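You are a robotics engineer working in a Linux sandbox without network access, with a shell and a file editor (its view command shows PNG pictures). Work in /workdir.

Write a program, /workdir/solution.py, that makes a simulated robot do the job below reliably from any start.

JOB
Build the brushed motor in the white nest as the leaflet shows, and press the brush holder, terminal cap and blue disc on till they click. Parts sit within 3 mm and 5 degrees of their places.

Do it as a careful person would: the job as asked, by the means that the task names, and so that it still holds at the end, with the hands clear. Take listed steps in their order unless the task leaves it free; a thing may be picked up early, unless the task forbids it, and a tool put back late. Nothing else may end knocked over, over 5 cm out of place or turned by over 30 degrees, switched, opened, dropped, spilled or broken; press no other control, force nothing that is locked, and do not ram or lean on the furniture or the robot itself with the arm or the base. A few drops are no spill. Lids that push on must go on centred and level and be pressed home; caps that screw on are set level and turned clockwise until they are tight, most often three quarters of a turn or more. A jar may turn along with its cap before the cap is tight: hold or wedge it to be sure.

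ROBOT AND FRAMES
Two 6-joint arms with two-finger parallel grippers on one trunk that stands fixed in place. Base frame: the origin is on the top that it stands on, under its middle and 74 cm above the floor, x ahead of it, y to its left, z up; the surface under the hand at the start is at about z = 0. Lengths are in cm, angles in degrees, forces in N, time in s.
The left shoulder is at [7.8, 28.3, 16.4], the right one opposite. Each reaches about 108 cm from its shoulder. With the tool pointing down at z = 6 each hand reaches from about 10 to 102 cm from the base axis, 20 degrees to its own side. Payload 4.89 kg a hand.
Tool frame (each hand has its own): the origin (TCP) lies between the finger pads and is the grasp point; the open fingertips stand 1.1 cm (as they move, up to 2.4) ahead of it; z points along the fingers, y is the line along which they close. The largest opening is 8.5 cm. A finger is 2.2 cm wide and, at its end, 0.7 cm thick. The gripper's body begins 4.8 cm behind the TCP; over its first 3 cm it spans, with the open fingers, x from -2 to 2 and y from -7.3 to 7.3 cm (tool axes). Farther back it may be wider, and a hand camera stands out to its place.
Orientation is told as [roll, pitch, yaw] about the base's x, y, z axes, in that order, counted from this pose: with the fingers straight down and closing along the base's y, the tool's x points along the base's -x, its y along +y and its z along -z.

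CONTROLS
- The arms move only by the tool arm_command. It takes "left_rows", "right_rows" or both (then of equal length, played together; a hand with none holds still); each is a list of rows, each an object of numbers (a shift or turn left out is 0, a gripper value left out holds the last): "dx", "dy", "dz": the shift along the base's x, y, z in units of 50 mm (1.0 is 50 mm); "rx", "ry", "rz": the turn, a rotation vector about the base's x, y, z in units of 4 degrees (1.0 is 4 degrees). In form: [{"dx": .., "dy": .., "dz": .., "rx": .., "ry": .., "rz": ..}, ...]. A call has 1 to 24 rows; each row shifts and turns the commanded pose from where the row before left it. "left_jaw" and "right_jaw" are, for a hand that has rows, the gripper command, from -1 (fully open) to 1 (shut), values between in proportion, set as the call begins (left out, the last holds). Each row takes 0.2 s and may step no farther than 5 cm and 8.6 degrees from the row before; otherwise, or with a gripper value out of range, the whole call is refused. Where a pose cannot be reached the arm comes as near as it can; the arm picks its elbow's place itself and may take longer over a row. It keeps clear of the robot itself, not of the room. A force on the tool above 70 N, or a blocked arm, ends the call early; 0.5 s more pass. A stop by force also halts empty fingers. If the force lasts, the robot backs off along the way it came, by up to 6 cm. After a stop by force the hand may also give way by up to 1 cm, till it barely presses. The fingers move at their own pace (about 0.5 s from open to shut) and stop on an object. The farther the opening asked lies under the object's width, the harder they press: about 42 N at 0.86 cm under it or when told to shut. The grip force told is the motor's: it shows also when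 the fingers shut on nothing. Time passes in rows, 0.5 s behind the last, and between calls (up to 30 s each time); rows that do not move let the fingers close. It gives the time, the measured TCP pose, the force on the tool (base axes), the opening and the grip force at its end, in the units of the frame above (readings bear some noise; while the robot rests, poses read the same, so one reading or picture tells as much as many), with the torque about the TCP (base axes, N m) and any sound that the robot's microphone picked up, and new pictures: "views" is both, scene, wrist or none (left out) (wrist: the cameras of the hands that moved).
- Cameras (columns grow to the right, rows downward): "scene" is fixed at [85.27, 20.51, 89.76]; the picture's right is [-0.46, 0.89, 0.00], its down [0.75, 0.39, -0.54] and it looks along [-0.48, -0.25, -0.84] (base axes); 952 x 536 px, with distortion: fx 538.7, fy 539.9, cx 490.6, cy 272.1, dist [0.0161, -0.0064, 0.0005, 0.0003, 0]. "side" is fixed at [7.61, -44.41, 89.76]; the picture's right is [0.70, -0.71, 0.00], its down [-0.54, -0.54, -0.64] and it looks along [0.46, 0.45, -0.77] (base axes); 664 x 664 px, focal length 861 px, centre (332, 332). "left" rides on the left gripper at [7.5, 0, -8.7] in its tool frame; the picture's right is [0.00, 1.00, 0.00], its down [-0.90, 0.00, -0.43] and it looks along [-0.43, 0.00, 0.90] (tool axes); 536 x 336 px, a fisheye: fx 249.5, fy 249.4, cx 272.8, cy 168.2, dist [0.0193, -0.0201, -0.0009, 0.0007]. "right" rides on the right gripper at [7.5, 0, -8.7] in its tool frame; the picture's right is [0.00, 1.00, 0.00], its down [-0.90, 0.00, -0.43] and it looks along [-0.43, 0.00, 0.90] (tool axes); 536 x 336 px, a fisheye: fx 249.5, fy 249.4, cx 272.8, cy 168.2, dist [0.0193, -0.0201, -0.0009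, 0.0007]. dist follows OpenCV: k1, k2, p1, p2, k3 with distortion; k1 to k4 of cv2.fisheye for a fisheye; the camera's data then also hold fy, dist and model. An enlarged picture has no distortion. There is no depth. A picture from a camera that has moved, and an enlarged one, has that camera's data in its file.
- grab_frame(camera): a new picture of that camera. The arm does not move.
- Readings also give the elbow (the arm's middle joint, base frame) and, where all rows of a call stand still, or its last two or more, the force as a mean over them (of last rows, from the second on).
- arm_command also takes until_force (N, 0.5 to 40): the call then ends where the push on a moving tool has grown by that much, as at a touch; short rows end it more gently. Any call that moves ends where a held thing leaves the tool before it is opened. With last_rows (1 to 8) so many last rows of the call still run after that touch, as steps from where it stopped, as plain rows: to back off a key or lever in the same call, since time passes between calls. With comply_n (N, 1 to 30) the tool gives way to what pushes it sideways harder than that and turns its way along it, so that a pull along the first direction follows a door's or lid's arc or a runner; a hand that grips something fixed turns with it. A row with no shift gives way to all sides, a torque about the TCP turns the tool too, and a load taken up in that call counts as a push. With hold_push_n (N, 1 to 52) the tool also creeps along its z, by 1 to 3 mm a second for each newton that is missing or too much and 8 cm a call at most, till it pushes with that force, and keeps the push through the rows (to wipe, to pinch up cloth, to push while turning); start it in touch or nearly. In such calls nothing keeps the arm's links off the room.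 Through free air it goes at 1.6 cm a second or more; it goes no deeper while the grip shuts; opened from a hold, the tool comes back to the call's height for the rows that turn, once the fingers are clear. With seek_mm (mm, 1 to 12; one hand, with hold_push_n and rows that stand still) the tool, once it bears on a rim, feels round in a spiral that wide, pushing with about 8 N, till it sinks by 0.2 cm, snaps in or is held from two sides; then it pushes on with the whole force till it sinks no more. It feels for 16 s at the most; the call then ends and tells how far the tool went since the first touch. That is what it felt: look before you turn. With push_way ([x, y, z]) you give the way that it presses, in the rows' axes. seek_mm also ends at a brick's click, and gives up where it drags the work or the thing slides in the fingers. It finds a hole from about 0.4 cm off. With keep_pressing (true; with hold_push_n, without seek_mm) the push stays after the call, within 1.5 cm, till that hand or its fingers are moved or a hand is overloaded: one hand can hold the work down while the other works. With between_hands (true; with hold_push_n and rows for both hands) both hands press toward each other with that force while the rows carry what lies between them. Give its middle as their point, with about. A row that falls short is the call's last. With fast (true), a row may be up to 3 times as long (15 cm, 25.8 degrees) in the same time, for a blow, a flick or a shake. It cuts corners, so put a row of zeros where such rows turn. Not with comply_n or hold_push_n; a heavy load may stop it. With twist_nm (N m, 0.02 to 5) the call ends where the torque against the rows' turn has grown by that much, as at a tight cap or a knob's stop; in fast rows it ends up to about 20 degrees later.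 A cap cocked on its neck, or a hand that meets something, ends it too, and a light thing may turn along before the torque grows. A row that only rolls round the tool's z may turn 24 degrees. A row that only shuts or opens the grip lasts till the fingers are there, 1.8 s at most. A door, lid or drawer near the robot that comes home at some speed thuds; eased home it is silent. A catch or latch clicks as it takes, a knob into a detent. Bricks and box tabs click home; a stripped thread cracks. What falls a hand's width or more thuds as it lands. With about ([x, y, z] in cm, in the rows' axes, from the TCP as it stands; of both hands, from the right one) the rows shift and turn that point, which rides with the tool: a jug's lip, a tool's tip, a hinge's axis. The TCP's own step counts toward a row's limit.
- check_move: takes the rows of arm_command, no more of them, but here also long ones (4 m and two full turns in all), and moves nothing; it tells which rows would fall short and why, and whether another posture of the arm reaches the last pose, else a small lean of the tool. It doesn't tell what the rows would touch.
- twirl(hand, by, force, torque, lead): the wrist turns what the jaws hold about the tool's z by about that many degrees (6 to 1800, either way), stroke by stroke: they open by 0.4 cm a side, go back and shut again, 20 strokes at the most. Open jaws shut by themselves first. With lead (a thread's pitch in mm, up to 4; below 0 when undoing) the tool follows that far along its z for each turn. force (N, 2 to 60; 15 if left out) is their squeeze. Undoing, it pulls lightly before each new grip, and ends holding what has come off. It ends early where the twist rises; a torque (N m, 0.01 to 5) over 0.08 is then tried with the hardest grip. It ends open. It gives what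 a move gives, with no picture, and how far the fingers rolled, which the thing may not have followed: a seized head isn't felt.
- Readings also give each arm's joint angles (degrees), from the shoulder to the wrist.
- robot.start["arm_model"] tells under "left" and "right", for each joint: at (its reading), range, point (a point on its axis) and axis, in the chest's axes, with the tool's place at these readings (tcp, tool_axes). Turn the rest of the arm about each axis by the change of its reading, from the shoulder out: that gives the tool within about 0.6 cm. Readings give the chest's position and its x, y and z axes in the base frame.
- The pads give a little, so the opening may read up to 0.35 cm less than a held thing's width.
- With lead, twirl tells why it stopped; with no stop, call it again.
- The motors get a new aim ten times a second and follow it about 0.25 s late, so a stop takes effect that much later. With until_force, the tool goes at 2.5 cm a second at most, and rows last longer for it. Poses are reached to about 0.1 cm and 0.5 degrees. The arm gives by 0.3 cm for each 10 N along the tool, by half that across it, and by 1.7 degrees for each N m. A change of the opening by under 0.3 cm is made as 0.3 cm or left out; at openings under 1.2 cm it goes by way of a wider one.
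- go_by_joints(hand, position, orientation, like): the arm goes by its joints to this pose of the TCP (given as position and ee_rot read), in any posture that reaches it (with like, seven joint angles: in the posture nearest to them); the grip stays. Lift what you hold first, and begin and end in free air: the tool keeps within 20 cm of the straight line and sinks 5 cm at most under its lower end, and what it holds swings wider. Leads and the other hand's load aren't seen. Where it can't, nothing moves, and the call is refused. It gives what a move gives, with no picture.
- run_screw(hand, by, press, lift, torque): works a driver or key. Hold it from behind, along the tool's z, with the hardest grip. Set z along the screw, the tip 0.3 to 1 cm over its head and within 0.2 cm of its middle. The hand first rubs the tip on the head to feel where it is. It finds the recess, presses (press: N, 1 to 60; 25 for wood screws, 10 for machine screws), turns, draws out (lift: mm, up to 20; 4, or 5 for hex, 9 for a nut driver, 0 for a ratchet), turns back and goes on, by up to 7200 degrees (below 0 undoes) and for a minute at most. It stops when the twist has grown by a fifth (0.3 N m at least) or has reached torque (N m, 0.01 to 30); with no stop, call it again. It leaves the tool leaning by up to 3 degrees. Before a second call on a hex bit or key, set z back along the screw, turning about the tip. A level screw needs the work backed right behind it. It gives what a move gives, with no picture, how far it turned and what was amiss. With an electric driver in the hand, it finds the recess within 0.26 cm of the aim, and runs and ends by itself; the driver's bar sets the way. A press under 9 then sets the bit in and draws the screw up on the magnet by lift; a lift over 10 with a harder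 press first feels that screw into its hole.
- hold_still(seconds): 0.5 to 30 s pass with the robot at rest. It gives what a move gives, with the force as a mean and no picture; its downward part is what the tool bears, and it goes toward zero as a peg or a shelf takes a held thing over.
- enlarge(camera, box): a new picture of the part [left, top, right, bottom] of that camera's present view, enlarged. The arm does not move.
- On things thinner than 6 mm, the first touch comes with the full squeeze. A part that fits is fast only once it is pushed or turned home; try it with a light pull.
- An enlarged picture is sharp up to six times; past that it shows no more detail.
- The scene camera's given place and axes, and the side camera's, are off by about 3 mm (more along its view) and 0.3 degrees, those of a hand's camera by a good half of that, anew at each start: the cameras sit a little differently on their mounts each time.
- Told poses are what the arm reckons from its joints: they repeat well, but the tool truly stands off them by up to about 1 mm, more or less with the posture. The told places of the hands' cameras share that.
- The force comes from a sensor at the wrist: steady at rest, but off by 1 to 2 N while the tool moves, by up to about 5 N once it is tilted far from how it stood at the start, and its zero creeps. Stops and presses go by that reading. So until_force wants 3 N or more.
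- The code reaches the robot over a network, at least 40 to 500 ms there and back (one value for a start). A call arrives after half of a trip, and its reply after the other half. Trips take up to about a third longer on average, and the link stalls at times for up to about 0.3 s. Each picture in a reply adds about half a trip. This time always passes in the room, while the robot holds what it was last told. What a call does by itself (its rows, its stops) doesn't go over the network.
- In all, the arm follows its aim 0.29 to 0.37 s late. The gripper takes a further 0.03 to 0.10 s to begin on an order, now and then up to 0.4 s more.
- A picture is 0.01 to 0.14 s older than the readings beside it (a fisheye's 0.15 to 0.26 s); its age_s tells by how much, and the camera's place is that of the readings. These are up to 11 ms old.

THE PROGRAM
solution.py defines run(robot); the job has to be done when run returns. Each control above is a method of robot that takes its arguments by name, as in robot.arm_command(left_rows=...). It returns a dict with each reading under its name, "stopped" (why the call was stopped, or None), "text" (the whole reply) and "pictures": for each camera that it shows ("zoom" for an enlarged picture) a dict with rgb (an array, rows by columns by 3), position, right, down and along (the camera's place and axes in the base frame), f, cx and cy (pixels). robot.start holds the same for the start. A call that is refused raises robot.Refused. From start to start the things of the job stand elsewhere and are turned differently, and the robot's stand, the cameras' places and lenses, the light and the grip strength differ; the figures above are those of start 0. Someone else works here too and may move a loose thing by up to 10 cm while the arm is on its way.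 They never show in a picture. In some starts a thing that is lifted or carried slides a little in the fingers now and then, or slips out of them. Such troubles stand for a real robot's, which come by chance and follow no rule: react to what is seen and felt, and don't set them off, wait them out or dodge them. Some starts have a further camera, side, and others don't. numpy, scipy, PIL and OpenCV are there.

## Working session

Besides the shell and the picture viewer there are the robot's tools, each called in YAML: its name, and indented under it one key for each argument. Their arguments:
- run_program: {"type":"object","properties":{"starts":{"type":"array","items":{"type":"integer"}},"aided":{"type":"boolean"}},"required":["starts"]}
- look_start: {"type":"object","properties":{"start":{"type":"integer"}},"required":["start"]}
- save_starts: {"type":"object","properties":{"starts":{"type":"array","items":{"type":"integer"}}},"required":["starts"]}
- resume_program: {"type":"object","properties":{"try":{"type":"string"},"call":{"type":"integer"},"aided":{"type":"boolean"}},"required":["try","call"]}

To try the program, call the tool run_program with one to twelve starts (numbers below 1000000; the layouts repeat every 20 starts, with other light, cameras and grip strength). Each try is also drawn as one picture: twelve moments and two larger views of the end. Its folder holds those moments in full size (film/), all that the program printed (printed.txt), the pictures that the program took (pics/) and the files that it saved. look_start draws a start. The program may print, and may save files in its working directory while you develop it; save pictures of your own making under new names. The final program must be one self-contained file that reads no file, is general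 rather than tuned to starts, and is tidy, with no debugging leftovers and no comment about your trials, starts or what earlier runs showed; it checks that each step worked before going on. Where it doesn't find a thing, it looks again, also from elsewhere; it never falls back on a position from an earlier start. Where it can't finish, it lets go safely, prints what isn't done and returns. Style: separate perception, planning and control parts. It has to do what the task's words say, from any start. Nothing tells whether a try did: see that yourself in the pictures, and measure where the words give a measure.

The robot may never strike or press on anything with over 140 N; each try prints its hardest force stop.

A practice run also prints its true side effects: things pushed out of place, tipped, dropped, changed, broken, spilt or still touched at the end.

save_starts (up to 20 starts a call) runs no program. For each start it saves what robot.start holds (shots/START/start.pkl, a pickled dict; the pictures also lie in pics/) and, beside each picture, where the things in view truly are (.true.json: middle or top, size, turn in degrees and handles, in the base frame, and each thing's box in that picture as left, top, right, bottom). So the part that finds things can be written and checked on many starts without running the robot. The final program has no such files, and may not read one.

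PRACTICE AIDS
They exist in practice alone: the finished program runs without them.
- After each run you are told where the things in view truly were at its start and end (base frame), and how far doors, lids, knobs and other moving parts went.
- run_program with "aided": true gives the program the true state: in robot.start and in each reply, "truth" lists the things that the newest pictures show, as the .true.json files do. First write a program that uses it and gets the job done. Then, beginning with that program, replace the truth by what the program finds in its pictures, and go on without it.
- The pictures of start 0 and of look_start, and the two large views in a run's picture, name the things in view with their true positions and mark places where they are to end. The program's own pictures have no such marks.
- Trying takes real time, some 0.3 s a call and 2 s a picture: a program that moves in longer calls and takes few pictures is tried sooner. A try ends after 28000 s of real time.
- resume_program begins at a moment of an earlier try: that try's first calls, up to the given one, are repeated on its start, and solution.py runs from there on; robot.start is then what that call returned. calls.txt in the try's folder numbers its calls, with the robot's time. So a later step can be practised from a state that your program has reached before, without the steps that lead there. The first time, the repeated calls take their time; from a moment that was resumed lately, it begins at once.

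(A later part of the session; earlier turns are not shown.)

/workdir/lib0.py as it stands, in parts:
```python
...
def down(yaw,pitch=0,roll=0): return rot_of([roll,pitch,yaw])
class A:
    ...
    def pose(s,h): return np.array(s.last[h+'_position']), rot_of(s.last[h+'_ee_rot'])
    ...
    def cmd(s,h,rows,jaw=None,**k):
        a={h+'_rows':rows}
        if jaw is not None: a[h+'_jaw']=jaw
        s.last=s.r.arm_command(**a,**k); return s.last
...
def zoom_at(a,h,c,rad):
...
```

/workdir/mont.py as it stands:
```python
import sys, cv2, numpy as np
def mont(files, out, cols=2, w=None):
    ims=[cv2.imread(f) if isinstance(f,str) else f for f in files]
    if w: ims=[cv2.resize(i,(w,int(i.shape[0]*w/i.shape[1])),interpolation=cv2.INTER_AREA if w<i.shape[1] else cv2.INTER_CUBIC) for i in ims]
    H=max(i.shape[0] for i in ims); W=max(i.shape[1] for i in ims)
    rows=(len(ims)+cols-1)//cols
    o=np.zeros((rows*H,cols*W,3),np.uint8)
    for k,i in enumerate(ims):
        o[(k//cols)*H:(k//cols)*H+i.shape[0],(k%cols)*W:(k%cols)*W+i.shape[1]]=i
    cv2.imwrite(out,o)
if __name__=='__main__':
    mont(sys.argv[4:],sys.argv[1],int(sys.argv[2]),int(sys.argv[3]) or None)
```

run_program:
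  starts: [0]
  aided: true

```text
start 0: the program ran to its end; ended at 109 s after 99 calls; force stops 0; side effects: none; picture: runs/006_start0/film.png
truly, at the start (base frame, cm): large motor can middle [35.1, 8.8, 3.0], turned 99.0 degrees; flux sleeve middle [32.1, 18.2, 1.6], turned -115.0 degrees; ferrite magnet ring middle [27.8, 10.4, 1.8], turned -4.0 degrees; large wound rotor middle [37.0, -14.0, 6.3], turned -90.0 degrees; brush holder middle [42.7, -0.4, 0.8], turned 31.0 degrees; terminal cap middle [24.7, -12.1, 0.8], turned 26.0 degrees; speed sensor disc middle [31.2, -11.8, 0.7], turned 100.0 degrees; parts bin middle [65.5, 48.0, 3.0], turned -93.0 degrees; leaflet middle [57.8, 7.1, 13.3], turned -88.0 degrees; parts bin middle [65.5, -48.0, 3.0], turned -87.0 degrees
truly, at the end (base frame, cm): large motor can middle [35.1, 8.8, 3.0], turned 99.0 degrees; flux sleeve middle [32.1, 18.2, 1.6], turned -115.0 degrees; ferrite magnet ring middle [27.8, 10.4, 1.8], turned -4.0 degrees; large wound rotor middle [37.0, -14.0, 6.3], turned -90.0 degrees; brush holder middle [42.7, -0.4, 0.8], turned 31.0 degrees; terminal cap middle [24.7, -12.1, 0.8], turned 26.0 degrees; speed sensor disc middle [31.2, -11.8, 0.7], turned 100.0 degrees; leaflet middle [57.8, 7.1, 13.3], turned -88.0 degrees; parts bin middle [65.5, 48.0, 3.0], turned -93.0 degrees
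4.2, 118.4, 90.1, 42.6] [-0.1, 0.5, 0.2] None 0.0
z-1 [31.99, -0.0, 16.09] [0.0, -0.2, 0.0] [42.5, 4.0, 0.0, 114.2, 118.4, 90.1, 42.6] [-0.4, 0.6, 0.3] None 0.0
z-1 [31.99, -0.0, 16.09] [0.0, -0.2, 0.0] [42.6, 4.0, 0.0, 114.2, 118.4, 90.1, 42.6] [0.2, 0.5, 0.2] None 0.0
z-1 [31.99, -0.01, 15.99] [0.0, -0.2, 0.0] [42.5, 4.0, 0.0, 114.3, 118.5, 90.1, 42.6] [-0.2, 0.9, 0.1] None 0.0
(0.2, 0, 0) [32.94, 0.05, 15.99] [0.1, -0.1, -0.1] [41.8, 4.8, 0.0, 113.5, 118.4, 90.1, 41.9] [-0.5, -0.1, -0.4] None 0.0
   wait [32.95, 0.04, 15.99] [0.0, -0.2, -0.1] [41.8, 4.7, 0.0, 113.5, 118.5, 90.1, 41.9] [-0.5, -0.3, -0.2] None 0.0
(-0.2, 0, 0) [31.97, -0.01, 15.97] [0.0, -0.2, 0.0] [42.6, 4.1, 0.0, 114.4, 118.6, 90.1, 42.6] [0.2, 0.1, 0.2] None 0.0
   wait [31.97, 0.01, 15.99] [0.0, -0.2, 0.0] [42.6, 4.1, 0.0, 114.3, 118.5, 90.1, 42.6] [0.2, 0.1, 0.2] None 0.0
(0, 0.2, 0) [31.97, 1.01, 15.98] [0.0, -0.2, -0.1] [43.5, 5.2, 0.0, 113.1, 118.4, 90.1, 43.5] [0.0, -0.2, 0.3] None 0.0
   wait [31.98, 0.99, 16.0] [0.0, -0.2, -0.1] [43.4, 5.2, 0.0, 113.1, 118.4, 90.1, 43.5] [-0.1, 0.0, 0.2] None 0.0
(0, -0.2, 0) [32.0, 0.06, 16.01] [0.1, -0.2, 0.0] [42.6, 4.1, 0.0, 114.3, 118.6, 90.0, 42.6] [-0.1, 0.2, 0.6] None 0.0
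   wait [32.0, 0.08, 16.0] [0.0, -0.2, 0.0] [42.6, 4.1, 0.0, 114.2, 118.5, 90.1, 42.7] [0.0, 0.4, 0.3] None 0.0
(0, 0, 0.4) [32.02, -0.02, 18.05] [0.1, -0.2, -0.1] [42.5, 2.7, 0.0, 112.4, 115.3, 90.1, 42.6] [0.4, 0.6, -0.4] None 0.0
   wait [32.02, -0.01, 18.03] [0.0, -0.2, -0.1] [42.5, 2.7, 0.0, 112.4, 115.3, 90.1, 42.6] [0.4, 0.5, -0.4] None 0.0
(0, 0, -0.2) [32.04, 0.02, 17.03] [0.0, -0.1, 0.0] [42.5, 3.4, 0.0, 113.3, 116.8, 90.1, 42.6] [-0.2, 0.1, 0.7] None 0.0
   wait [32.04, 0.01, 17.04] [0.0, -0.2, 0.0] [42.5, 3.4, 0.0, 113.3, 116.8, 90.1, 42.6] [-0.3, -0.2, 0.8] None 0.0
(0, 0, -0.2) [32.04, 0.01, 16.02] [0.0, -0.2, 0.0] [42.5, 4.1, 0.0, 114.2, 118.4, 90.1, 42.6] [-0.1, 0.3, 0.2] None 0.0
   wait [32.05, 0.01, 16.03] [0.0, -0.2, 0.0] [42.5, 4.1, 0.0, 114.2, 118.5, 90.1, 42.6] [0.4, 0.1, 0.3] None 0.0
(0, 0, -0.2) [32.02, 0.0, 14.99] [0.0, -0.2, 0.0] [42.5, 4.8, 0.0, 115.1, 120.1, 90.1, 42.6] [-0.2, 0.2, 0.7] None 0.0
   wait [32.02, -0.01, 14.99] [0.0, -0.2, 0.0] [42.5, 4.8, 0.0, 115.1, 120.1, 90.1, 42.6] [-0.4, -0.1, 0.7] None 0.0
(0, 0, 0.2) [32.02, 0.02, 16.04] [0.1, -0.2, 0.0] [42.5, 4.1, 0.0, 114.3, 118.5, 90.1, 42.6] [0.1, -0.2, 0.1] None 0.0
   wait [32.02, 0.02, 16.04] [0.0, -0.2, 0.0] [42.5, 4.1, 0.0, 114.3, 118.5, 90.1, 42.6] [0.2, 0.1, 0.3] None 0.0
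```

```bash
cd /workdir; head -54 runs/006_start0/printed.txt | awk 'NR<=18{print; next}{print $1,$2,$3,$4,$5,$6,$7}' | sed -E 's/\[[-0-9.]+, [-0-9.]+, 0.0, [^]]*\]//' | cut -c1-200
```

```text
start [30.06, -25.02, 20.02] [0.0, 0.0, 0.0]  [-0.1, 0.9, 0.4] None 8.53
touch -1 [30.03, -25.02, 1.08] [0.0, 0.0, 0.0]  [0.2, 0.1, 1.2] stopped in row 13 (right hand): the force on the tool changed by as much as was asked; the commanded pose now lies on the row's line, as
   rest [30.02, -25.02, 1.08] [0.0, 0.0, 0.0]  [0.1, 0.2, 1.1] None 8.53
touch -0.5 [30.0, -25.02, 1.79] [0.0, 0.0, -0.1]  [-0.4, 0.3, 1.2] stopped in row 9 (right hand): the force on the tool changed by as much as was asked; the commanded pose now lies on the row's line, 
   rest [30.0, -25.02, 1.79] [0.0, 0.0, -0.1]  [-0.5, 0.2, 0.5] None 6.4
touch -0.1 [30.06, -25.01, 2.14] [0.0, 0.0, 0.0]  [-0.3, 0.1, 1.3] stopped in row 8 (right hand): the force on the tool changed by as much as was asked; the commanded pose now lies on the row's line, 
   rest [30.05, -25.01, 2.14] [0.0, -0.1, 0.0]  [0.1, -0.3, 0.8] None 4.72
touch 0.1 [30.05, -25.0, 2.27] [0.0, 0.0, 0.0]  [-0.3, 0.7, 1.2] stopped in row 7 (right hand): the force on the tool changed by as much as was asked; the commanded pose now lies on the row's line, as
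   rest [30.05, -25.0, 2.27] [0.0, -0.1, 0.0]  [0.2, 0.4, 0.8] None 3.8
touch 0.3 [30.01, -25.0, 2.36] [0.0, 0.0, 0.0]  [-0.1, 0.1, 1.3] stopped in row 7 (right hand): the force on the tool changed by as much as was asked; the commanded pose now lies on the row's line, as
   rest [30.01, -25.0, 2.36] [0.0, -0.1, 0.0]  [0.0, 0.0, 0.8] None 3.0
touch 0.7 [30.0, -25.0, 2.41] [0.0, 0.0, 0.0]  [-0.5, 0.4, 1.4] stopped in row 6 (right hand): the force on the tool changed by as much as was asked; the commanded pose now lies on the row's line, as 
   rest [30.0, -25.0, 2.41] [0.0, -0.1, 0.0]  [-0.5, 0.7, 1.0] None 1.32
touch 0.9 [30.01, -24.99, 2.43] [0.0, -0.1, 0.0]  [0.0, 0.3, 0.9] stopped in row 6 (right hand): the force on the tool changed by as much as was asked; the commanded pose now lies on the row's line, a
   rest [30.01, -24.99, 2.43] [0.0, -0.1, 0.0]  [0.0, 0.2, 0.5] None 0.44
touch 1 [30.04, -25.03, 2.41] [-0.3, 0.2, 0.0]  [0.2, 0.1, 1.0] stopped in row 6 (right hand): the force on the tool changed by as much as was asked; the commanded pose now lies on the row's line, as 
   rest [30.04, -25.03, 2.41] [-0.3, 0.2, 0.0]  [0.0, -0.1, 0.9] None 0.0
here [31.93, 0.05, 15.94] [-0.2, -0.2, 0.0]  [0.1, 0.2, 0.2] None 0.0
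x1 [32.04, 0.08, 16.05] [0.1, -0.2, -0.1]
x1 [32.04, 0.07, 16.04] [0.0, -0.2, -0.1]
x1 [32.04, 0.07, 16.04] [0.0, -0.2, -0.1]
x1 [32.04, 0.07, 16.04] [0.0, -0.2, -0.1]
x1 [32.2, 0.01, 16.03] [0.0, -0.2, -0.1]
x1 [32.19, 0.01, 16.03] [0.0, -0.2, 0.0]
x-1 [32.19, 0.01, 16.03] [0.0, -0.2, 0.0]
x-1 [32.19, 0.01, 16.03] [0.0, -0.2, 0.0]
x-1 [32.07, 0.06, 16.06] [0.0, -0.2, 0.0]
x-1 [32.08, 0.06, 16.06] [0.0, -0.2, 0.0]
x-1 [32.08, 0.06, 16.06] [0.0, -0.2, 0.0]
x-1 [31.99, -0.02, 16.02] [0.0, -0.2, 0.0]
y1 [32.0, -0.01, 16.03] [0.0, -0.2, -0.1]
y1 [31.95, 0.09, 16.01] [0.0, -0.2, 0.0]
y1 [32.02, 0.12, 16.02] [0.0, -0.2, 0.0]
y1 [32.02, 0.12, 16.02] [0.0, -0.2, 0.0]
y1 [32.02, 0.12, 16.02] [0.0, -0.2, 0.0]
y1 [32.0, 0.23, 16.01] [0.0, -0.2, 0.0]
y-1 [32.0, 0.23, 16.01] [0.0, -0.2, -0.1]
y-1 [32.05, 0.15, 16.01] [0.1, -0.2, 0.0]
y-1 [32.05, 0.15, 16.01] [0.0, -0.2, 0.0]
y-1 [32.05, 0.15, 16.01] [0.0, -0.2, 0.0]
y-1 [31.95, 0.09, 16.01] [0.0, -0.2, 0.0]
y-1 [31.99, 0.01, 16.0] [0.0, -0.2, -0.1]
z1 [31.99, 0.01, 16.0] [0.0, -0.2, 0.0]
z1 [31.99, 0.01, 16.0] [0.0, -0.2, 0.0]
z1 [31.99, -0.01, 16.11] [0.0, -0.2, 0.0]
z1 [31.99, -0.01, 16.11] [0.0, -0.2, 0.0]
z1 [31.99, -0.01, 16.11] [0.0, -0.2, 0.0]
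z1 [31.97, 0.0, 16.2] [0.0, -0.2, 0.0]
z-1 [31.97, 0.0, 16.2] [0.0, -0.2, 0.0]
z-1 [31.99, -0.0, 16.09] [0.0, -0.2, 0.0]
z-1 [31.99, -0.0, 16.09] [0.0, -0.2, 0.0]
z-1 [31.99, -0.0, 16.09] [0.0, -0.2, 0.0]
z-1 [31.99, -0.0, 16.09] [0.0, -0.2, 0.0]
z-1 [31.99, -0.01, 15.99] [0.0, -0.2, 0.0]
```

```bash
cd /workdir
cat lib0.py > solution.py; cat >> solution.py <<'E'
def tip(o): return -3.26+math.sqrt(5.715**2-(o/2-.5)**2)
def jaw(o): return float(np.clip(1-o/4.25,-1,1))
def run(robot):
    a=A(robot); h='right'
    N=np.array([31.93,.03])
    def st(tag):
        l=a.last; extra=[x for x in l['text'].split('\n') if not x.startswith(('left','right_','chest','time','right joints'))]
        print(tag,l['time'],l[h+'_position'],l[h+'_ee_rot'],l[h+'_contact_force'],l[h+'_wrist_torque'],l[h+'_opening'],l[h+'_grip_force'],[e[:250] for e in extra])
    def tr(n):
        r=robot.grab_frame(camera='scene'); print('   truth',[(t['centre'],t['yaw'],t['tilt'],t['foot_top_z']) for t in r['truth'] if n in t['name']])
    def go(p,yaw,**k):
        a.go(h,p,down(yaw),**k)
    def fine(p,yaw):
        go(p,yaw)
    def snap(rad=4,dz=0):
        P,R=a.pose(h); zoom_at(a,h,P+[0,0,-dz],rad)
    a.go(h,[45,-20,36],down(0)); a.go(h,[32,0,24],down(0))
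    # name, xy, width, tip z at pick, yaw pick, yaw place, bottom z at entry, bottom z seated
    S=[('can',[35.07,8.82],4.2,3.6,0,0,4.4,3.25,10),('sleeve',[32.0,18.29],4.7,0.7,60,0,9.2,4.4,12),('magnet',[27.75,10.44],3.82,2.5,0,0,9.2,6.8,12),
       ('rotor',[36.96,-13.94],1.2,8.2,0,0,9.2-.6,1.2,12),('brush',[42.57,-.35],4.2,.55,31,90,9.2,8.8,15.5),('cap',[24.72,-12.05],4.2,.35,26,90,13.2,10.0,15.5),('disc',[31.2,-11.81],1.2,.35,0,0,13.2,12.2,15.5)]
    for n,xy,w,tz,y0,y1,ze,zs,zc in S:
        z=tz+tip(w); print('=====',n)
        go([*a.pose(h)[0][:2],20],y1 if n=='x' else a.last[h+'_ee_rot'][2]); go([*xy,20],y0,jaw=jaw(w+1.6)); go([*xy,z+2],y0); go([*xy,z],y0); st('at part')
        a.cmd(h,[{}],jaw=1); st('gripped')
        go([*xy,z+3.5],y0,step=1); st('lifted'); snap(4,2); tr(n)
        go([*xy,z+zc],y0); go([*N,z+zc],y1); top=13.3 if n=='brush' else ze
        go([*N,z+top+.6],y1); a.cmd(h,[{}]); st('above'); snap(5,3); tr(n)
        d=top+.6-zs+.3; k=min(24,math.ceil(d/.25))
        a.cmd(h,[dict(dz=-d/k/5)]*k,until_force=8); st(f'down (want {z+zs:.2f})'); tr(n)
        if n in('brush','cap','disc'):
            for f in (15,30,45):
                a.cmd(h,[{}]*8,hold_push_n=f); st(f'push {f}')
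            tr(n)
        snap(5,3)
        a.cmd(h,[{}],jaw=jaw(w+1.5)); st('open'); go([*N,a.pose(h)[0][2]+4],y1); tr(n); snap(5,6)
E
```

```text
(no output)
```

run_program:
  starts: [0]
  aided: true

```text
start 0: the program ran to its end; ended at 169 s after 161 calls; force stops 0; side effects: none; picture: runs/007_start0/film.png
truly, at the start (base frame, cm): large motor can middle [35.1, 8.8, 3.0], turned 99.0 degrees; flux sleeve middle [32.1, 18.2, 1.6], turned -115.0 degrees; ferrite magnet ring middle [27.8, 10.4, 1.8], turned -4.0 degrees; large wound rotor middle [37.0, -14.0, 6.3], turned -90.0 degrees; brush holder middle [42.7, -0.4, 0.8], turned 31.0 degrees; terminal cap middle [24.7, -12.1, 0.8], turned 26.0 degrees; speed sensor disc middle [31.2, -11.8, 0.7], turned 100.0 degrees; parts bin middle [65.5, 48.0, 3.0], turned -93.0 degrees; leaflet middle [57.8, 7.1, 13.3], turned -88.0 degrees; parts bin middle [65.5, -48.0, 3.0], turned -87.0 degrees
truly, at the end (base frame, cm): large motor can middle [32.0, 0.0, 6.2], turned 96.0 degrees; flux sleeve middle [32.0, 0.0, 6.0], turned -174.0 degrees; ferrite magnet ring middle [22.8, 12.2, 1.8], turned -6.0 degrees; large wound rotor middle [32.0, 0.0, 7.2], turned -94.0 degrees; brush holder middle [32.0, 0.0, 9.6], turned 90.0 degrees; terminal cap middle [32.0, 0.0, 10.9], turned 90.0 degrees; speed sensor disc middle [32.0, 0.0, 12.6], turned 102.0 degrees; leaflet middle [57.8, 7.1, 13.3], turned -88.0 degrees; parts bin middle [65.5, 48.0, 3.0], turned -93.0 degrees
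] [-0.1, 0.1, -0.7] [0.0, -0.03, 0.0] 4.2 41.4 []
   truth [([24.7, -12.0, 4.2], 26.0, 0, [3.4, 5.0])]
above 128.2 [31.92, 0.06, 16.4] [-0.2, 0.3, 89.9] [-0.2, 0.3, 0.4] [-0.05, -0.03, 0.02] 4.2 41.7 []
   truth [([32.0, 0.0, 14.6], 90.0, 1, [13.8, 15.3])]
down (want 12.58) 132.5 [31.99, 0.06, 12.85] [-0.2, 0.2, 89.9] [-0.3, 0.4, 1.9] [-0.04, -0.08, 0.01] 4.2 42.1 ["stopped in row 17 (right hand): the force on the tool changed by as much as was asked; the commanded pose now lies on the row's line, as far along as the tool got"]
   truth [([32.0, 0.0, 11.0], 90.0, 1, [10.2, 11.8])]
push 15 134.9 [31.99, 0.07, 12.83] [-0.3, 0.1, 89.9] [-0.9, -1.1, 13.3] [-0.07, -0.06, 0.01] 4.2 41.3 []
push 30 137.2 [31.98, 0.05, 12.69] [-0.2, 0.2, 89.9] [-5.3, -5.5, 29.0] [-0.14, 0.15, 0.01] 4.2 41.7 ['heard: snap']
push 45 139.5 [31.98, 0.13, 12.3] [-0.2, 0.2, 89.9] [-5.7, -6.7, 45.1] [-0.27, 0.24, 0.01] 4.2 42.3 []
   truth [([32.0, 0.0, 10.9], 90.0, 0, [10.1, 11.6])]
open 141.6 [31.98, 0.12, 12.3] [-0.2, 0.2, 89.9] [-0.3, 0.6, 0.2] [-0.08, -0.04, 0.01] 5.67 0.1 []
   truth [([32.0, 0.0, 10.9], 90.0, 0, [10.1, 11.6])]
===== disc
at part 149.5 [31.21, -11.77, 2.82] [0.3, 0.1, 0.0] [0.3, 0.5, 0.5] [-0.08, 0.05, 0.02] 2.75 0.2 []
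gripped 150.6 [31.21, -11.77, 2.83] [0.3, 0.1, 0.0] [0.6, 0.6, 0.6] [-0.08, 0.07, 0.02] 1.15 41.6 []
lifted 152.1 [31.18, -11.77, 6.31] [-0.1, -0.2, 0.0] [-0.1, 0.1, 0.2] [0.0, -0.02, 0.01] 1.15 27.0 []
   truth [([31.2, -11.8, 4.1], 100.0, 1, [3.5, 4.8])]
above 156.6 [31.83, 0.01, 16.58] [0.0, -0.2, 0.0] [0.4, 0.1, 0.2] [0.0, 0.05, 0.02] 1.15 41.5 []
   truth [([31.9, 0.0, 14.4], 100.0, 0, [13.7, 15.1])]
down (want 15.00) 158.7 [31.88, 0.01, 15.54] [0.0, -0.2, 0.0] [0.0, 0.0, 0.7] [-0.01, -0.03, 0.01] 1.15 42.1 ["stopped in row 7 (right hand): the force on the tool changed by as much as was asked; the commanded pose now lies on the row's line, as far along as the tool got"]
   truth [([31.9, 0.0, 13.4], 100.0, 1, [12.7, 14.1])]
push 15 161.1 [31.95, 0.08, 14.8] [0.1, -0.3, 0.0] [-0.6, -1.7, 15.2] [-0.01, 0.01, 0.0] 1.15 41.7 []
push 30 163.4 [32.0, 0.06, 14.7] [0.1, -0.5, 0.0] [-3.7, -4.5, 30.4] [-0.13, -0.01, -0.01] 1.15 41.4 ['heard: snap']
push 45 165.7 [32.05, 0.06, 14.53] [0.1, -0.5, 0.0] [-6.5, -7.4, 46.1] [-0.18, 0.09, -0.01] 1.15 41.6 []
   truth [([32.0, 0.1, 12.5], 102.0, 0, [11.9, 13.2])]
open 167.9 [32.05, 0.05, 14.53] [0.1, -0.5, 0.0] [0.0, 0.0, 0.8] [0.0, -0.01, 0.01] 2.69 0.0 []
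   truth [([32.0, 0.0, 12.6], 102.0, 0, [11.9, 13.2])]
```

```bash
cd /workdir; sed -e 's/the force on the tool changed by as much as was asked.*got/FORCE/' runs/007_start0/printed.txt | cut -c1-260 | head -72
```

```text
===== can
at part 8.2 [35.11, 8.84, 5.86] [0.0, 0.0, 0.5] [-0.4, 0.2, 1.1] [-0.04, -0.07, 0.01] 5.8 0.1 []
gripped 9.9 [35.1, 8.84, 5.86] [0.0, 0.0, 0.5] [-0.7, 0.5, 1.1] [-0.03, -0.11, 0.0] 4.16 41.5 []
lifted 11.4 [35.09, 8.83, 9.33] [0.0, 0.0, 0.0] [-0.1, 0.2, -1.3] [-0.05, -0.01, 0.01] 4.16 41.4 []
   truth [([35.1, 8.8, 6.4], 99.0, 0, [3.4, 9.4])]
above 16.0 [31.86, 0.01, 10.85] [-0.1, 0.0, 0.0] [0.3, -0.3, -0.3] [0.04, 0.04, 0.01] 4.16 41.8 []
   truth [([31.9, 0.0, 8.0], 99.0, 0, [5.0, 11.0])]
down (want 9.08) 18.9 [31.91, 0.01, 9.06] [-0.1, 0.0, 0.0] [0.1, 0.7, 0.8] [-0.13, -0.01, 0.02] 4.16 41.4 ["stopped in row 9 (right hand): FORCE"]
   truth [([32.0, 0.0, 6.2], 99.0, 0, [3.2, 9.2])]
open 20.2 [31.91, 0.01, 9.05] [-0.1, 0.0, 0.0] [-0.1, 0.4, 0.5] [-0.08, -0.02, 0.01] 5.67 0.0 []
   truth [([32.0, 0.0, 6.2], 99.0, 0, [3.2, 9.2])]
===== sleeve
at part 27.2 [31.99, 18.3, 2.9] [0.0, 0.1, 59.8] [0.2, -0.1, 0.5] [0.0, 0.03, 0.01] 6.28 0.1 []
gripped 28.9 [31.99, 18.3, 2.91] [0.0, 0.0, 60.1] [0.0, 0.8, 1.4] [-0.13, -0.01, 0.0] 4.64 41.4 []
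lifted 30.4 [31.97, 18.28, 6.33] [0.0, 0.0, 60.1] [-0.1, 0.1, -0.9] [-0.03, -0.02, 0.01] 4.64 41.6 []
   truth [([32.0, 18.3, 5.0], -114.0, 0, [3.4, 6.6])]
above 36.0 [31.88, 0.02, 12.61] [-0.1, -0.1, -0.2] [0.1, 0.1, -0.8] [-0.02, 0.01, 0.01] 4.64 41.6 []
   truth [([31.9, 0.0, 11.3], -175.0, 0, [9.7, 12.9])]
down (want 7.25) 41.5 [31.96, 0.04, 7.31] [-0.1, -0.1, -0.2] [-0.4, -0.1, 0.6] [0.0, -0.1, 0.02] 4.64 41.6 ["stopped in row 23 (right hand): FORCE"]
   truth [([32.0, 0.0, 6.0], -175.0, 0, [4.4, 7.6])]
open 42.8 [31.96, 0.04, 7.31] [-0.1, -0.1, -0.2] [-1.0, 0.2, 0.3] [-0.04, -0.14, 0.02] 6.24 0.0 []
   truth [([32.0, 0.0, 6.0], -175.0, 0, [4.4, 7.6])]
===== magnet
at part 49.1 [27.77, 10.44, 4.83] [0.0, 0.2, -0.2] [0.0, 0.3, 0.6] [-0.05, -0.01, 0.01] 5.44 0.0 []
gripped 50.4 [27.77, 10.43, 4.82] [0.0, 0.2, -0.2] [0.1, 0.0, 0.9] [-0.01, 0.01, 0.01] 0.0 30.9 []
lifted 51.9 [27.74, 10.4, 8.26] [0.0, 0.2, -0.2] [-0.2, 0.1, -0.1] [-0.03, -0.04, 0.01] 0.0 31.0 []
   truth [([22.8, 12.2, 1.8], -6.0, 0, [0.0, 3.6])]
above 56.5 [31.87, 0.05, 14.57] [-0.2, 0.1, 0.3] [0.4, 0.0, 0.7] [-0.01, 0.05, 0.03] 0.0 31.3 []
   truth [([22.8, 12.2, 1.8], -6.0, 0, [0.0, 3.6])]
down (want 11.58) 60.1 [31.89, 0.05, 11.16] [-0.3, 0.1, 0.3] [-0.3, 0.2, 0.4] [-0.03, -0.05, 0.01] 0.0 30.9 []
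   truth [([22.8, 12.2, 1.8], -6.0, 0, [0.0, 3.6])]
open 62.3 [31.89, 0.05, 11.18] [-0.1, -0.2, 0.3] [-0.2, 0.2, 0.6] [-0.03, -0.03, 0.01] 5.31 0.1 []
   truth [([22.8, 12.2, 1.8], -6.0, 0, [0.0, 3.6])]
===== rotor
at part 68.3 [36.93, -13.95, 10.67] [-0.2, -0.6, -0.2] [0.2, -0.1, 0.3] [0.01, 0.03, 0.01] 2.79 0.1 []
gripped 69.3 [36.93, -13.94, 10.68] [-0.2, -0.6, 0.3] [0.2, 0.0, 0.9] [0.05, 0.02, 0.01] 1.2 42.1 []
lifted 70.8 [37.02, -14.0, 14.11] [0.1, 0.0, -0.2] [-0.3, 0.9, -1.6] [-0.14, -0.04, 0.0] 1.2 42.4 []
   truth [([37.1, -14.0, 9.8], -90.0, 1, [4.0, 15.5])]
above 75.6 [31.95, -0.04, 19.89] [0.2, -0.1, -0.1] [0.2, 0.4, -0.5] [-0.06, 0.02, 0.02] 1.2 42.2 []
   truth [([32.0, 0.0, 15.5], -90.0, 0, [9.8, 21.2])]
down (want 11.85) 81.3 [32.01, 0.01, 11.62] [0.2, -0.1, -0.1] [-1.0, 0.2, 2.9] [-0.08, -0.1, 0.02] 1.2 41.6 []
   truth [([32.0, 0.0, 7.2], -95.0, 0, [1.5, 12.9])]
open 82.6 [31.99, 0.01, 11.54] [0.1, -0.1, -0.1] [-0.7, 1.0, 3.2] [-0.11, -0.06, 0.01] 2.69 0.3 []
   truth [([32.0, 0.0, 7.2], -95.0, 0, [1.5, 12.9])]
===== brush
at part 88.9 [42.58, -0.4, 2.83] [-0.4, 0.0, 31.4] [-0.1, 0.5, 0.3] [-0.07, -0.02, 0.01] 5.75 0.0 []
gripped 90.7 [42.58, -0.39, 2.85] [-0.3, 0.0, 31.4] [0.1, 0.7, 0.6] [-0.09, 0.02, 0.01] 4.2 41.9 []
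lifted 92.2 [42.61, -0.34, 6.24] [0.2, -0.1, 30.9] [-0.3, 0.3, 0.0] [-0.04, -0.07, 0.0] 4.2 41.6 []
   truth [([42.6, -0.3, 4.1], 31.0, 0, [3.4, 4.9])]
above 97.9 [31.92, -0.03, 16.7] [0.1, 0.1, 90.4] [0.2, 0.0, 0.0] [0.0, 0.03, 0.01] 4.2 41.8 []
   truth [([31.9, 0.0, 14.6], 90.0, 0, [13.8, 15.4])]
down (want 11.58) 103.1 [31.97, 0.01, 11.78] [0.0, 0.1, 90.4] [-0.2, 0.0, 1.9] [-0.05, -0.05, 0.01] 4.2 41.4 ["stopped in row 22 (right hand): FORCE"]
   truth [([32.0, 0.0, 9.7], 90.0, 0, [8.9, 10.5])]
push 15 105.5 [31.96, 0.01, 11.76] [-0.2, 0.0, 90.4] [-0.1, -1.0, 13.4] [-0.02, -0.07, 0.01] 4.2 41.8 []
push 30 107.8 [31.97, -0.03, 11.66] [-0.1, 0.0, 90.4] [-3.1, -4.3, 28.3] [-0.13, 0.03, 0.03] 4.2 42.2 ['heard: snap']
push 45 110.1 [31.96, -0.01, 11.51] [-0.2, -0.1, 90.4] [-5.9, -7.1, 45.6] [-0.13, 0.1, 0.02] 4.2 41.6 []
   truth [([32.0, 0.0, 9.6], 90.0, 0, [8.8, 10.3])]
open 112.2 [31.95, -0.02, 11.51] [-0.1, -0.1, 90.4] [0.0, 0.4, 0.5] [-0.05, -0.02, 0.0] 5.67 0.0 []
   truth [([32.0, 0.0, 9.6], 90.0, 0, [8.8, 10.3])]
===== cap
at part 119.2 [24.72, -11.98, 2.56] [0.0, -0.2, 26.3] [0.4, 0.4, 0.7] [-0.06, 0.05, 0.01] 5.67 0.2 []
gripped 121.0 [24.72, -12.01, 2.63] [0.0, -0.3, 26.3] [0.4, 0.2, 0.9] [-0.01, 0.04, 0.01] 4.2 41.7 []
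lifted 122.5 [24.73, -11.96, 6.07] [0.0, 0.1, 25.8] [-0.1, 0.1, -0.7] [0.0, -0.03, 0.0] 4.2 41.4 []
   truth [([24.7, -12.0, 4.2], 26.0, 0, [3.4, 5.0])]
above 128.2 [31.92, 0.06, 16.4] [-0.2, 0.3, 89.9] [-0.2, 0.3, 0.4] [-0.05, -0.03, 0.02] 4.2 41.7 []
   truth [([32.0, 0.0, 14.6], 90.0, 1, [13.8, 15.3])]
down (want 12.58) 132.5 [31.99, 0.06, 12.85] [-0.2, 0.2, 89.9] [-0.3, 0.4, 1.9] [-0.04, -0.08, 0.01] 4.2 42.1 ["stopped in row 17 (right hand): FORCE"]
   truth [([32.0, 0.0, 11.0], 90.0, 1, [10.2, 11.8])]
push 15 134.9 [31.99, 0.07, 12.83] [-0.3, 0.1, 89.9] [-0.9, -1.1, 13.3] [-0.07, -0.06, 0.01] 4.2 41.3 []
push 30 137.2 [31.98, 0.05, 12.69] [-0.2, 0.2, 89.9] [-5.3, -5.5, 29.0] [-0.14, 0.15, 0.01] 4.2 41.7 ['heard: snap']
push 45 139.5 [31.98, 0.13, 12.3] [-0.2, 0.2, 89.9] [-5.7, -6.7, 45.1] [-0.27, 0.24, 0.01] 4.2 42.3 []
   truth [([32.0, 0.0, 10.9], 90.0, 0, [10.1, 11.6])]
```

```bash
cd /workdir; python3 mont.py /tmp/m1.png 8 250 runs/007_start0/pics/*zoom.png; ls runs/007_start0/pics/*zoom.png | wc -l
```

```text
28
```

View /tmp/m1.png

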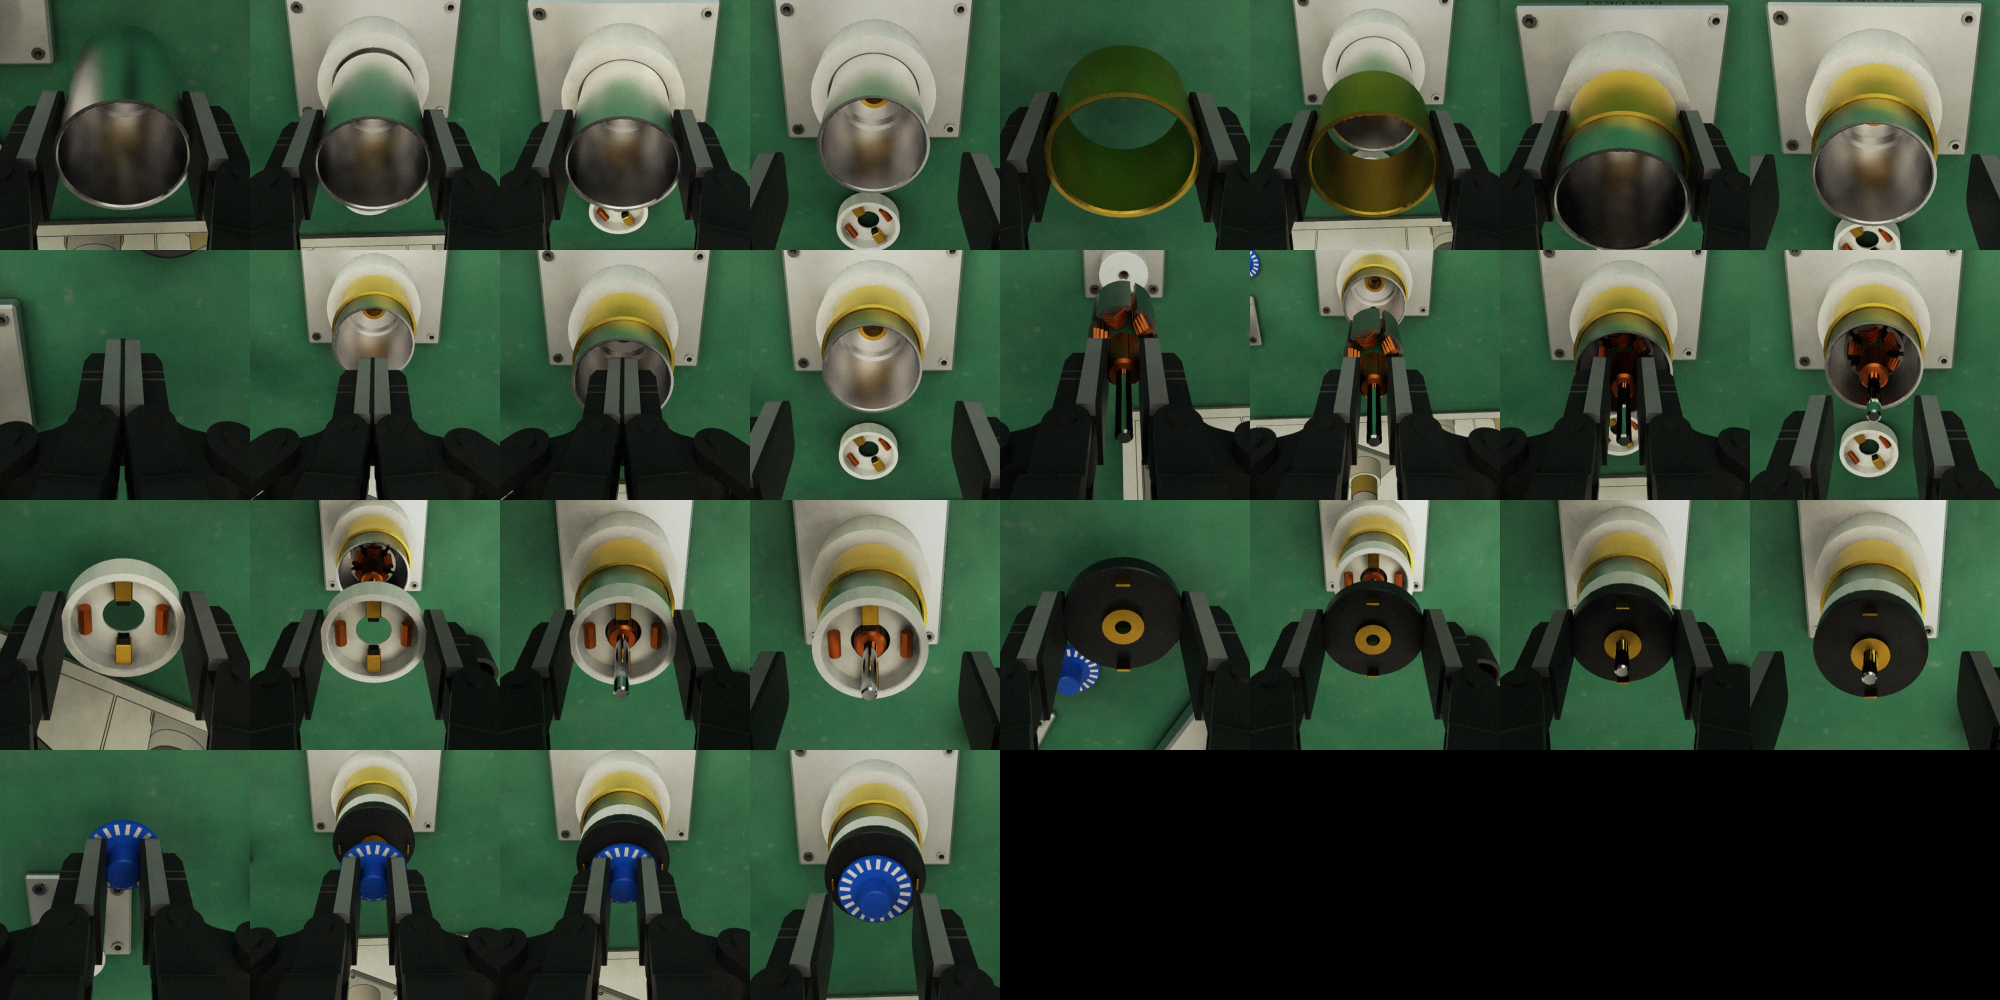

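```bash
cd /workdir
cat >> lib0.py <<'E'
BASE={'left':np.array([6.,42]),'right':np.array([6.,-42])}; SG={'left':1,'right':-1}
def polar(h,xy):
    d=np.array(xy[:2])-BASE[h]; D=np.hypot(*d); return math.degrees(math.atan2(d[1],d[0])+SG[h]*math.asin(min(1,13.3/D))), math.sqrt(max(D*D-13.3**2,0))
def unpolar(h,pan,r):
    a=math.radians(pan); return BASE[h]+r*np.array([math.cos(a),math.sin(a)])+13.3*SG[h]*np.array([math.sin(a),-math.cos(a)])
def swing(a,h,pan,r,z,yaw):
    P,R=a.pose(h); p0,r0=polar(h,P); y0=a.last[h+'_ee_rot'][2]; y0=p0+(y0-p0+180)%360-180
    n=int(max(abs(pan-p0)/4.5,abs(yaw-y0)/8,abs(r-r0)/2.5,abs(z-P[2])/2.5,1))+1; rows=[]
    for t in np.linspace(0,1,n+1)[1:]:
        Q=np.array([*unpolar(h,p0+t*(pan-p0),r0+t*(r-r0)),P[2]+t*(z-a.pose(h)[0][2])*0]); Q[2]=a.pose(h)[0][2]+t*(z-a.pose(h)[0][2]); S=down(y0+t*(yaw-y0))
        rows+=a.rows(P,R,Q,S,4.9,8.5); P,R=Q,S
    for i in range(0,len(rows),24):
        r=a.cmd(h,rows[i:i+24])
        if r['stopped']: print('STOP',r['stopped']); break
E
python3 - <<'E' > /tmp/lay.txt
import json
L=[]
for i in range(20):
    T={}
    for c in ['scene','side','left','right']:
        for t in json.load(open(f'/workdir/shots/{i}/pics/000_{c}.true.json'))['things']: T[t['name'].split()[-1]]=t['centre'][:2]
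    T.pop('bin',0); T.pop('leaflet',0); T['nest']=[T['rotor'][0]-5,T['rotor'][1]+14]; L.append(T)
print('LAY=',L)
E
cat lib0.py /tmp/lay.txt > solution.py; cat >> solution.py <<'E'
def run(robot):
    a=A(robot); out={}
    for h in ('left','right'):
        P,R=a.pose(h); a.go(h,[*P[:2],40],R)
        swing(a,h,150*SG[h],32,40,150*SG[h]); a.st(h); print(a.last[h+'_joint angles'])
        robot.enlarge(camera=h,box=[0,0,536,336])
    robot.grab_frame(camera='scene')
    Z={'can':5.8,'sleeve':2.9,'ring':4.8,'rotor':10.8,'holder':2.8,'cap':2.6,'disc':2.8,'nest':7.3}
    for h in ('left','right'):
        P,R=a.pose(h); pan,r=polar(h,[28,0]); swing(a,h,pan,r,30,pan); a.st(h); print(a.last[h+'_joint angles'])
        robot.enlarge(camera=h,box=[0,0,536,336])
        P,R=a.pose(h); y0=a.last[h+'_ee_rot'][2]
        for i,T in enumerate(LAY):
            for n,xy in T.items():
                tp,_=polar(h,xy)
                rows=[dict(dx=(xy[0]-P[0])/5,dy=(xy[1]-P[1])/5,dz=-2,rz=(tp-y0)/4),dict(dz=(Z[n]-20)/5),dict(rz=-165/4)]+[dict(rz=30/4)]*11
                t=robot.check_move(**{h+'_rows':rows})['text']; out[h,i,n]=(xy,tp,t)
        swing(a,h,150*SG[h],32,40,150*SG[h])
    pickle.dump(out,open('reach.pkl','wb'))
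E
```

```text
(no output)
```

run_program:
  starts: [3]
  aided: true

```text
start 3: the program ran to its end; ended at 113 s after 339 calls; force stops 0; side effects: none; picture: runs/008_start3/film.png
truly, at the start (base frame, cm): large motor can middle [25.9, 20.4, 3.0], turned 95.0 degrees; flux sleeve middle [45.4, 22.1, 1.6], turned 94.0 degrees; ferrite magnet ring middle [26.5, -5.3, 1.8], turned 80.0 degrees; large wound rotor middle [42.0, -19.0, 6.3], turned -90.0 degrees; brush holder middle [47.8, -10.1, 0.8], turned -177.0 degrees; terminal cap middle [38.2, 9.2, 0.8], turned 17.0 degrees; speed sensor disc middle [35.6, -28.1, 0.7], turned 169.0 degrees; leaflet middle [65.5, -0.1, 13.3], turned -89.0 degrees; parts bin middle [70.5, 43.0, 3.0], turned -93.0 degrees; parts bin middle [70.5, -53.0, 3.0], turned -87.0 degrees
truly, at the end (base frame, cm): large motor can middle [25.9, 20.4, 3.0], turned 95.0 degrees; flux sleeve middle [45.4, 22.1, 1.6], turned 94.0 degrees; ferrite magnet ring middle [26.5, -5.3, 1.8], turned 80.0 degrees; large wound rotor middle [42.0, -19.0, 6.3], turned -90.0 degrees; brush holder middle [47.8, -10.1, 0.8], turned -177.0 degrees; terminal cap middle [38.2, 9.2, 0.8], turned 17.0 degrees; speed sensor disc middle [35.6, -28.1, 0.7], turned 169.0 degrees
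 10.4 [-15.08, 69.58, 39.99] [0.0, 0.2, 149.8] F [0.5, 0.5, -0.2] T [-0.07, 0.07, 0.01] o 8.52 0.1 None
[-150.1, -22.3, 0.0, 99.8, 77.3, 90.0, -0.3]
 19.9 [-15.06, -69.45, 40.06] [0.2, -0.1, -150.2] F [0.4, 0.0, -0.2] T [0.01, 0.04, -0.01] o 8.52 0.0 None
[-150.5, -22.8, 0.0, 100.0, 77.4, 89.8, -0.3]
 30.9 [27.94, 0.02, 29.84] [0.3, -0.2, -45.6] F [0.3, 0.7, 0.2] T [-0.07, 0.05, 0.0] o 8.52 0.0 None
[46.1, -4.8, 0.0, 101.7, 97.1, 90.3, 0.6]
 77.2 [27.96, -0.01, 29.85] [-0.1, 0.1, 45.9] F [0.6, 0.2, 0.2] T [-0.01, 0.1, -0.01] o 8.52 0.0 None
[46.0, -4.6, 0.0, 101.5, 96.8, 90.1, 0.1]
```

```bash
cd /workdir; cat > t.py <<'E'
import pickle,re,collections
o=pickle.load(open('runs/008_start3/reach.pkl','rb'))
k=[k for k in o if 'short' in o[k][2]]
print(len(k)); print(o[k[3]][2][:900]); print([o[k][2] for k in o if 'short' not in o[k][2]][0])
def bad(t):
    m=re.match(r'.*?short: rows? ([^(]*)',t); 
    if not m: return set()
    s=set()
    for x in re.findall(r'\d+(?:(?:-| to )\d+)?',m.group(1)):
        p=[int(y) for y in re.findall(r'\d+',x)]; s|=set(range(p[0],p[-1]+1))
    return s
for i in range(20):
    for n in ['can','sleeve','ring','rotor','holder','cap','disc','nest']:
        b={h:bad(o[h,i,n][2]) for h in ('left','right')}
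        if b['left'] and b['right']:
            print(i,n,o['left',i,n][0],*[h[0]+' '+''.join('x' if r in b[h] else '.' for r in range(1,15))+f" pan{o[h,i,n][1]:.0f}" for h in b])
E
python3 t.py; P=runs/008_start3/pics; ls $P | grep png | tr '\n' ' '; python3 mont.py /tmp/m1.png 3 600 $P/0[0-9][1-9]_*.png $P/[1-3]*.png
```

```text
34
left hand would fall short: row 2, 3, 4, 5, 6, 7, 8, 9, 10, 11, 12, 13, 14 (row 2: the arm would meet the robot's body; short by 13.6 cm and 0.0 degrees; no clear posture reaches the last pose from here; it does with the tool turned by [15.0, -1.0, 0.0] degrees about the base axes)
every row is in reach
2 ring [25.7, 31.6] l .xxxxxxxxxxxxx pan9 r x............. pan65
6 sleeve [19.1, 31.3] l .xxxxxxxxxxxxx pan13 r xxxxxxxxxxxxxx pan70
7 cap [27.7, -34.2] l x............. pan-64 r .xxxxxxxxxxxxx pan-15
10 sleeve [27.4, 37.0] l .xxxxxxxxxxxxx pan24 r xx............ pan65
11 holder [2.9, -27.2] l ..xxxxx...xxxx pan-81 r xxxxxxxxxxxxxx pan40
14 sleeve [10.6, 28.1] l xxxxxxxxxxxxxx pan-6 r ..xxxxxx..xxxx pan75
14 ring [25.9, 36.9] l .xxxxxxxxxxxxx pan26 r xx............ pan66
15 disc [0.0, 11.7] l .............x pan-76 r .xxxxxxxxxxxxx pan82
17 sleeve [20.7, 33.0] l .xxxxxxxxxxxxx pan19 r x.xxxxxxxxxxxx pan69
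19 sleeve [18.7, 31.7] l .xxxxxxxxxxxxx pan15 r xxxxxxxxxxx..x pan70
000_left.png 000_right.png 000_scene.png 000_side.png 005_zoom.png 010_zoom.png 011_scene.png 015_zoom.png 187_zoom.png 
```

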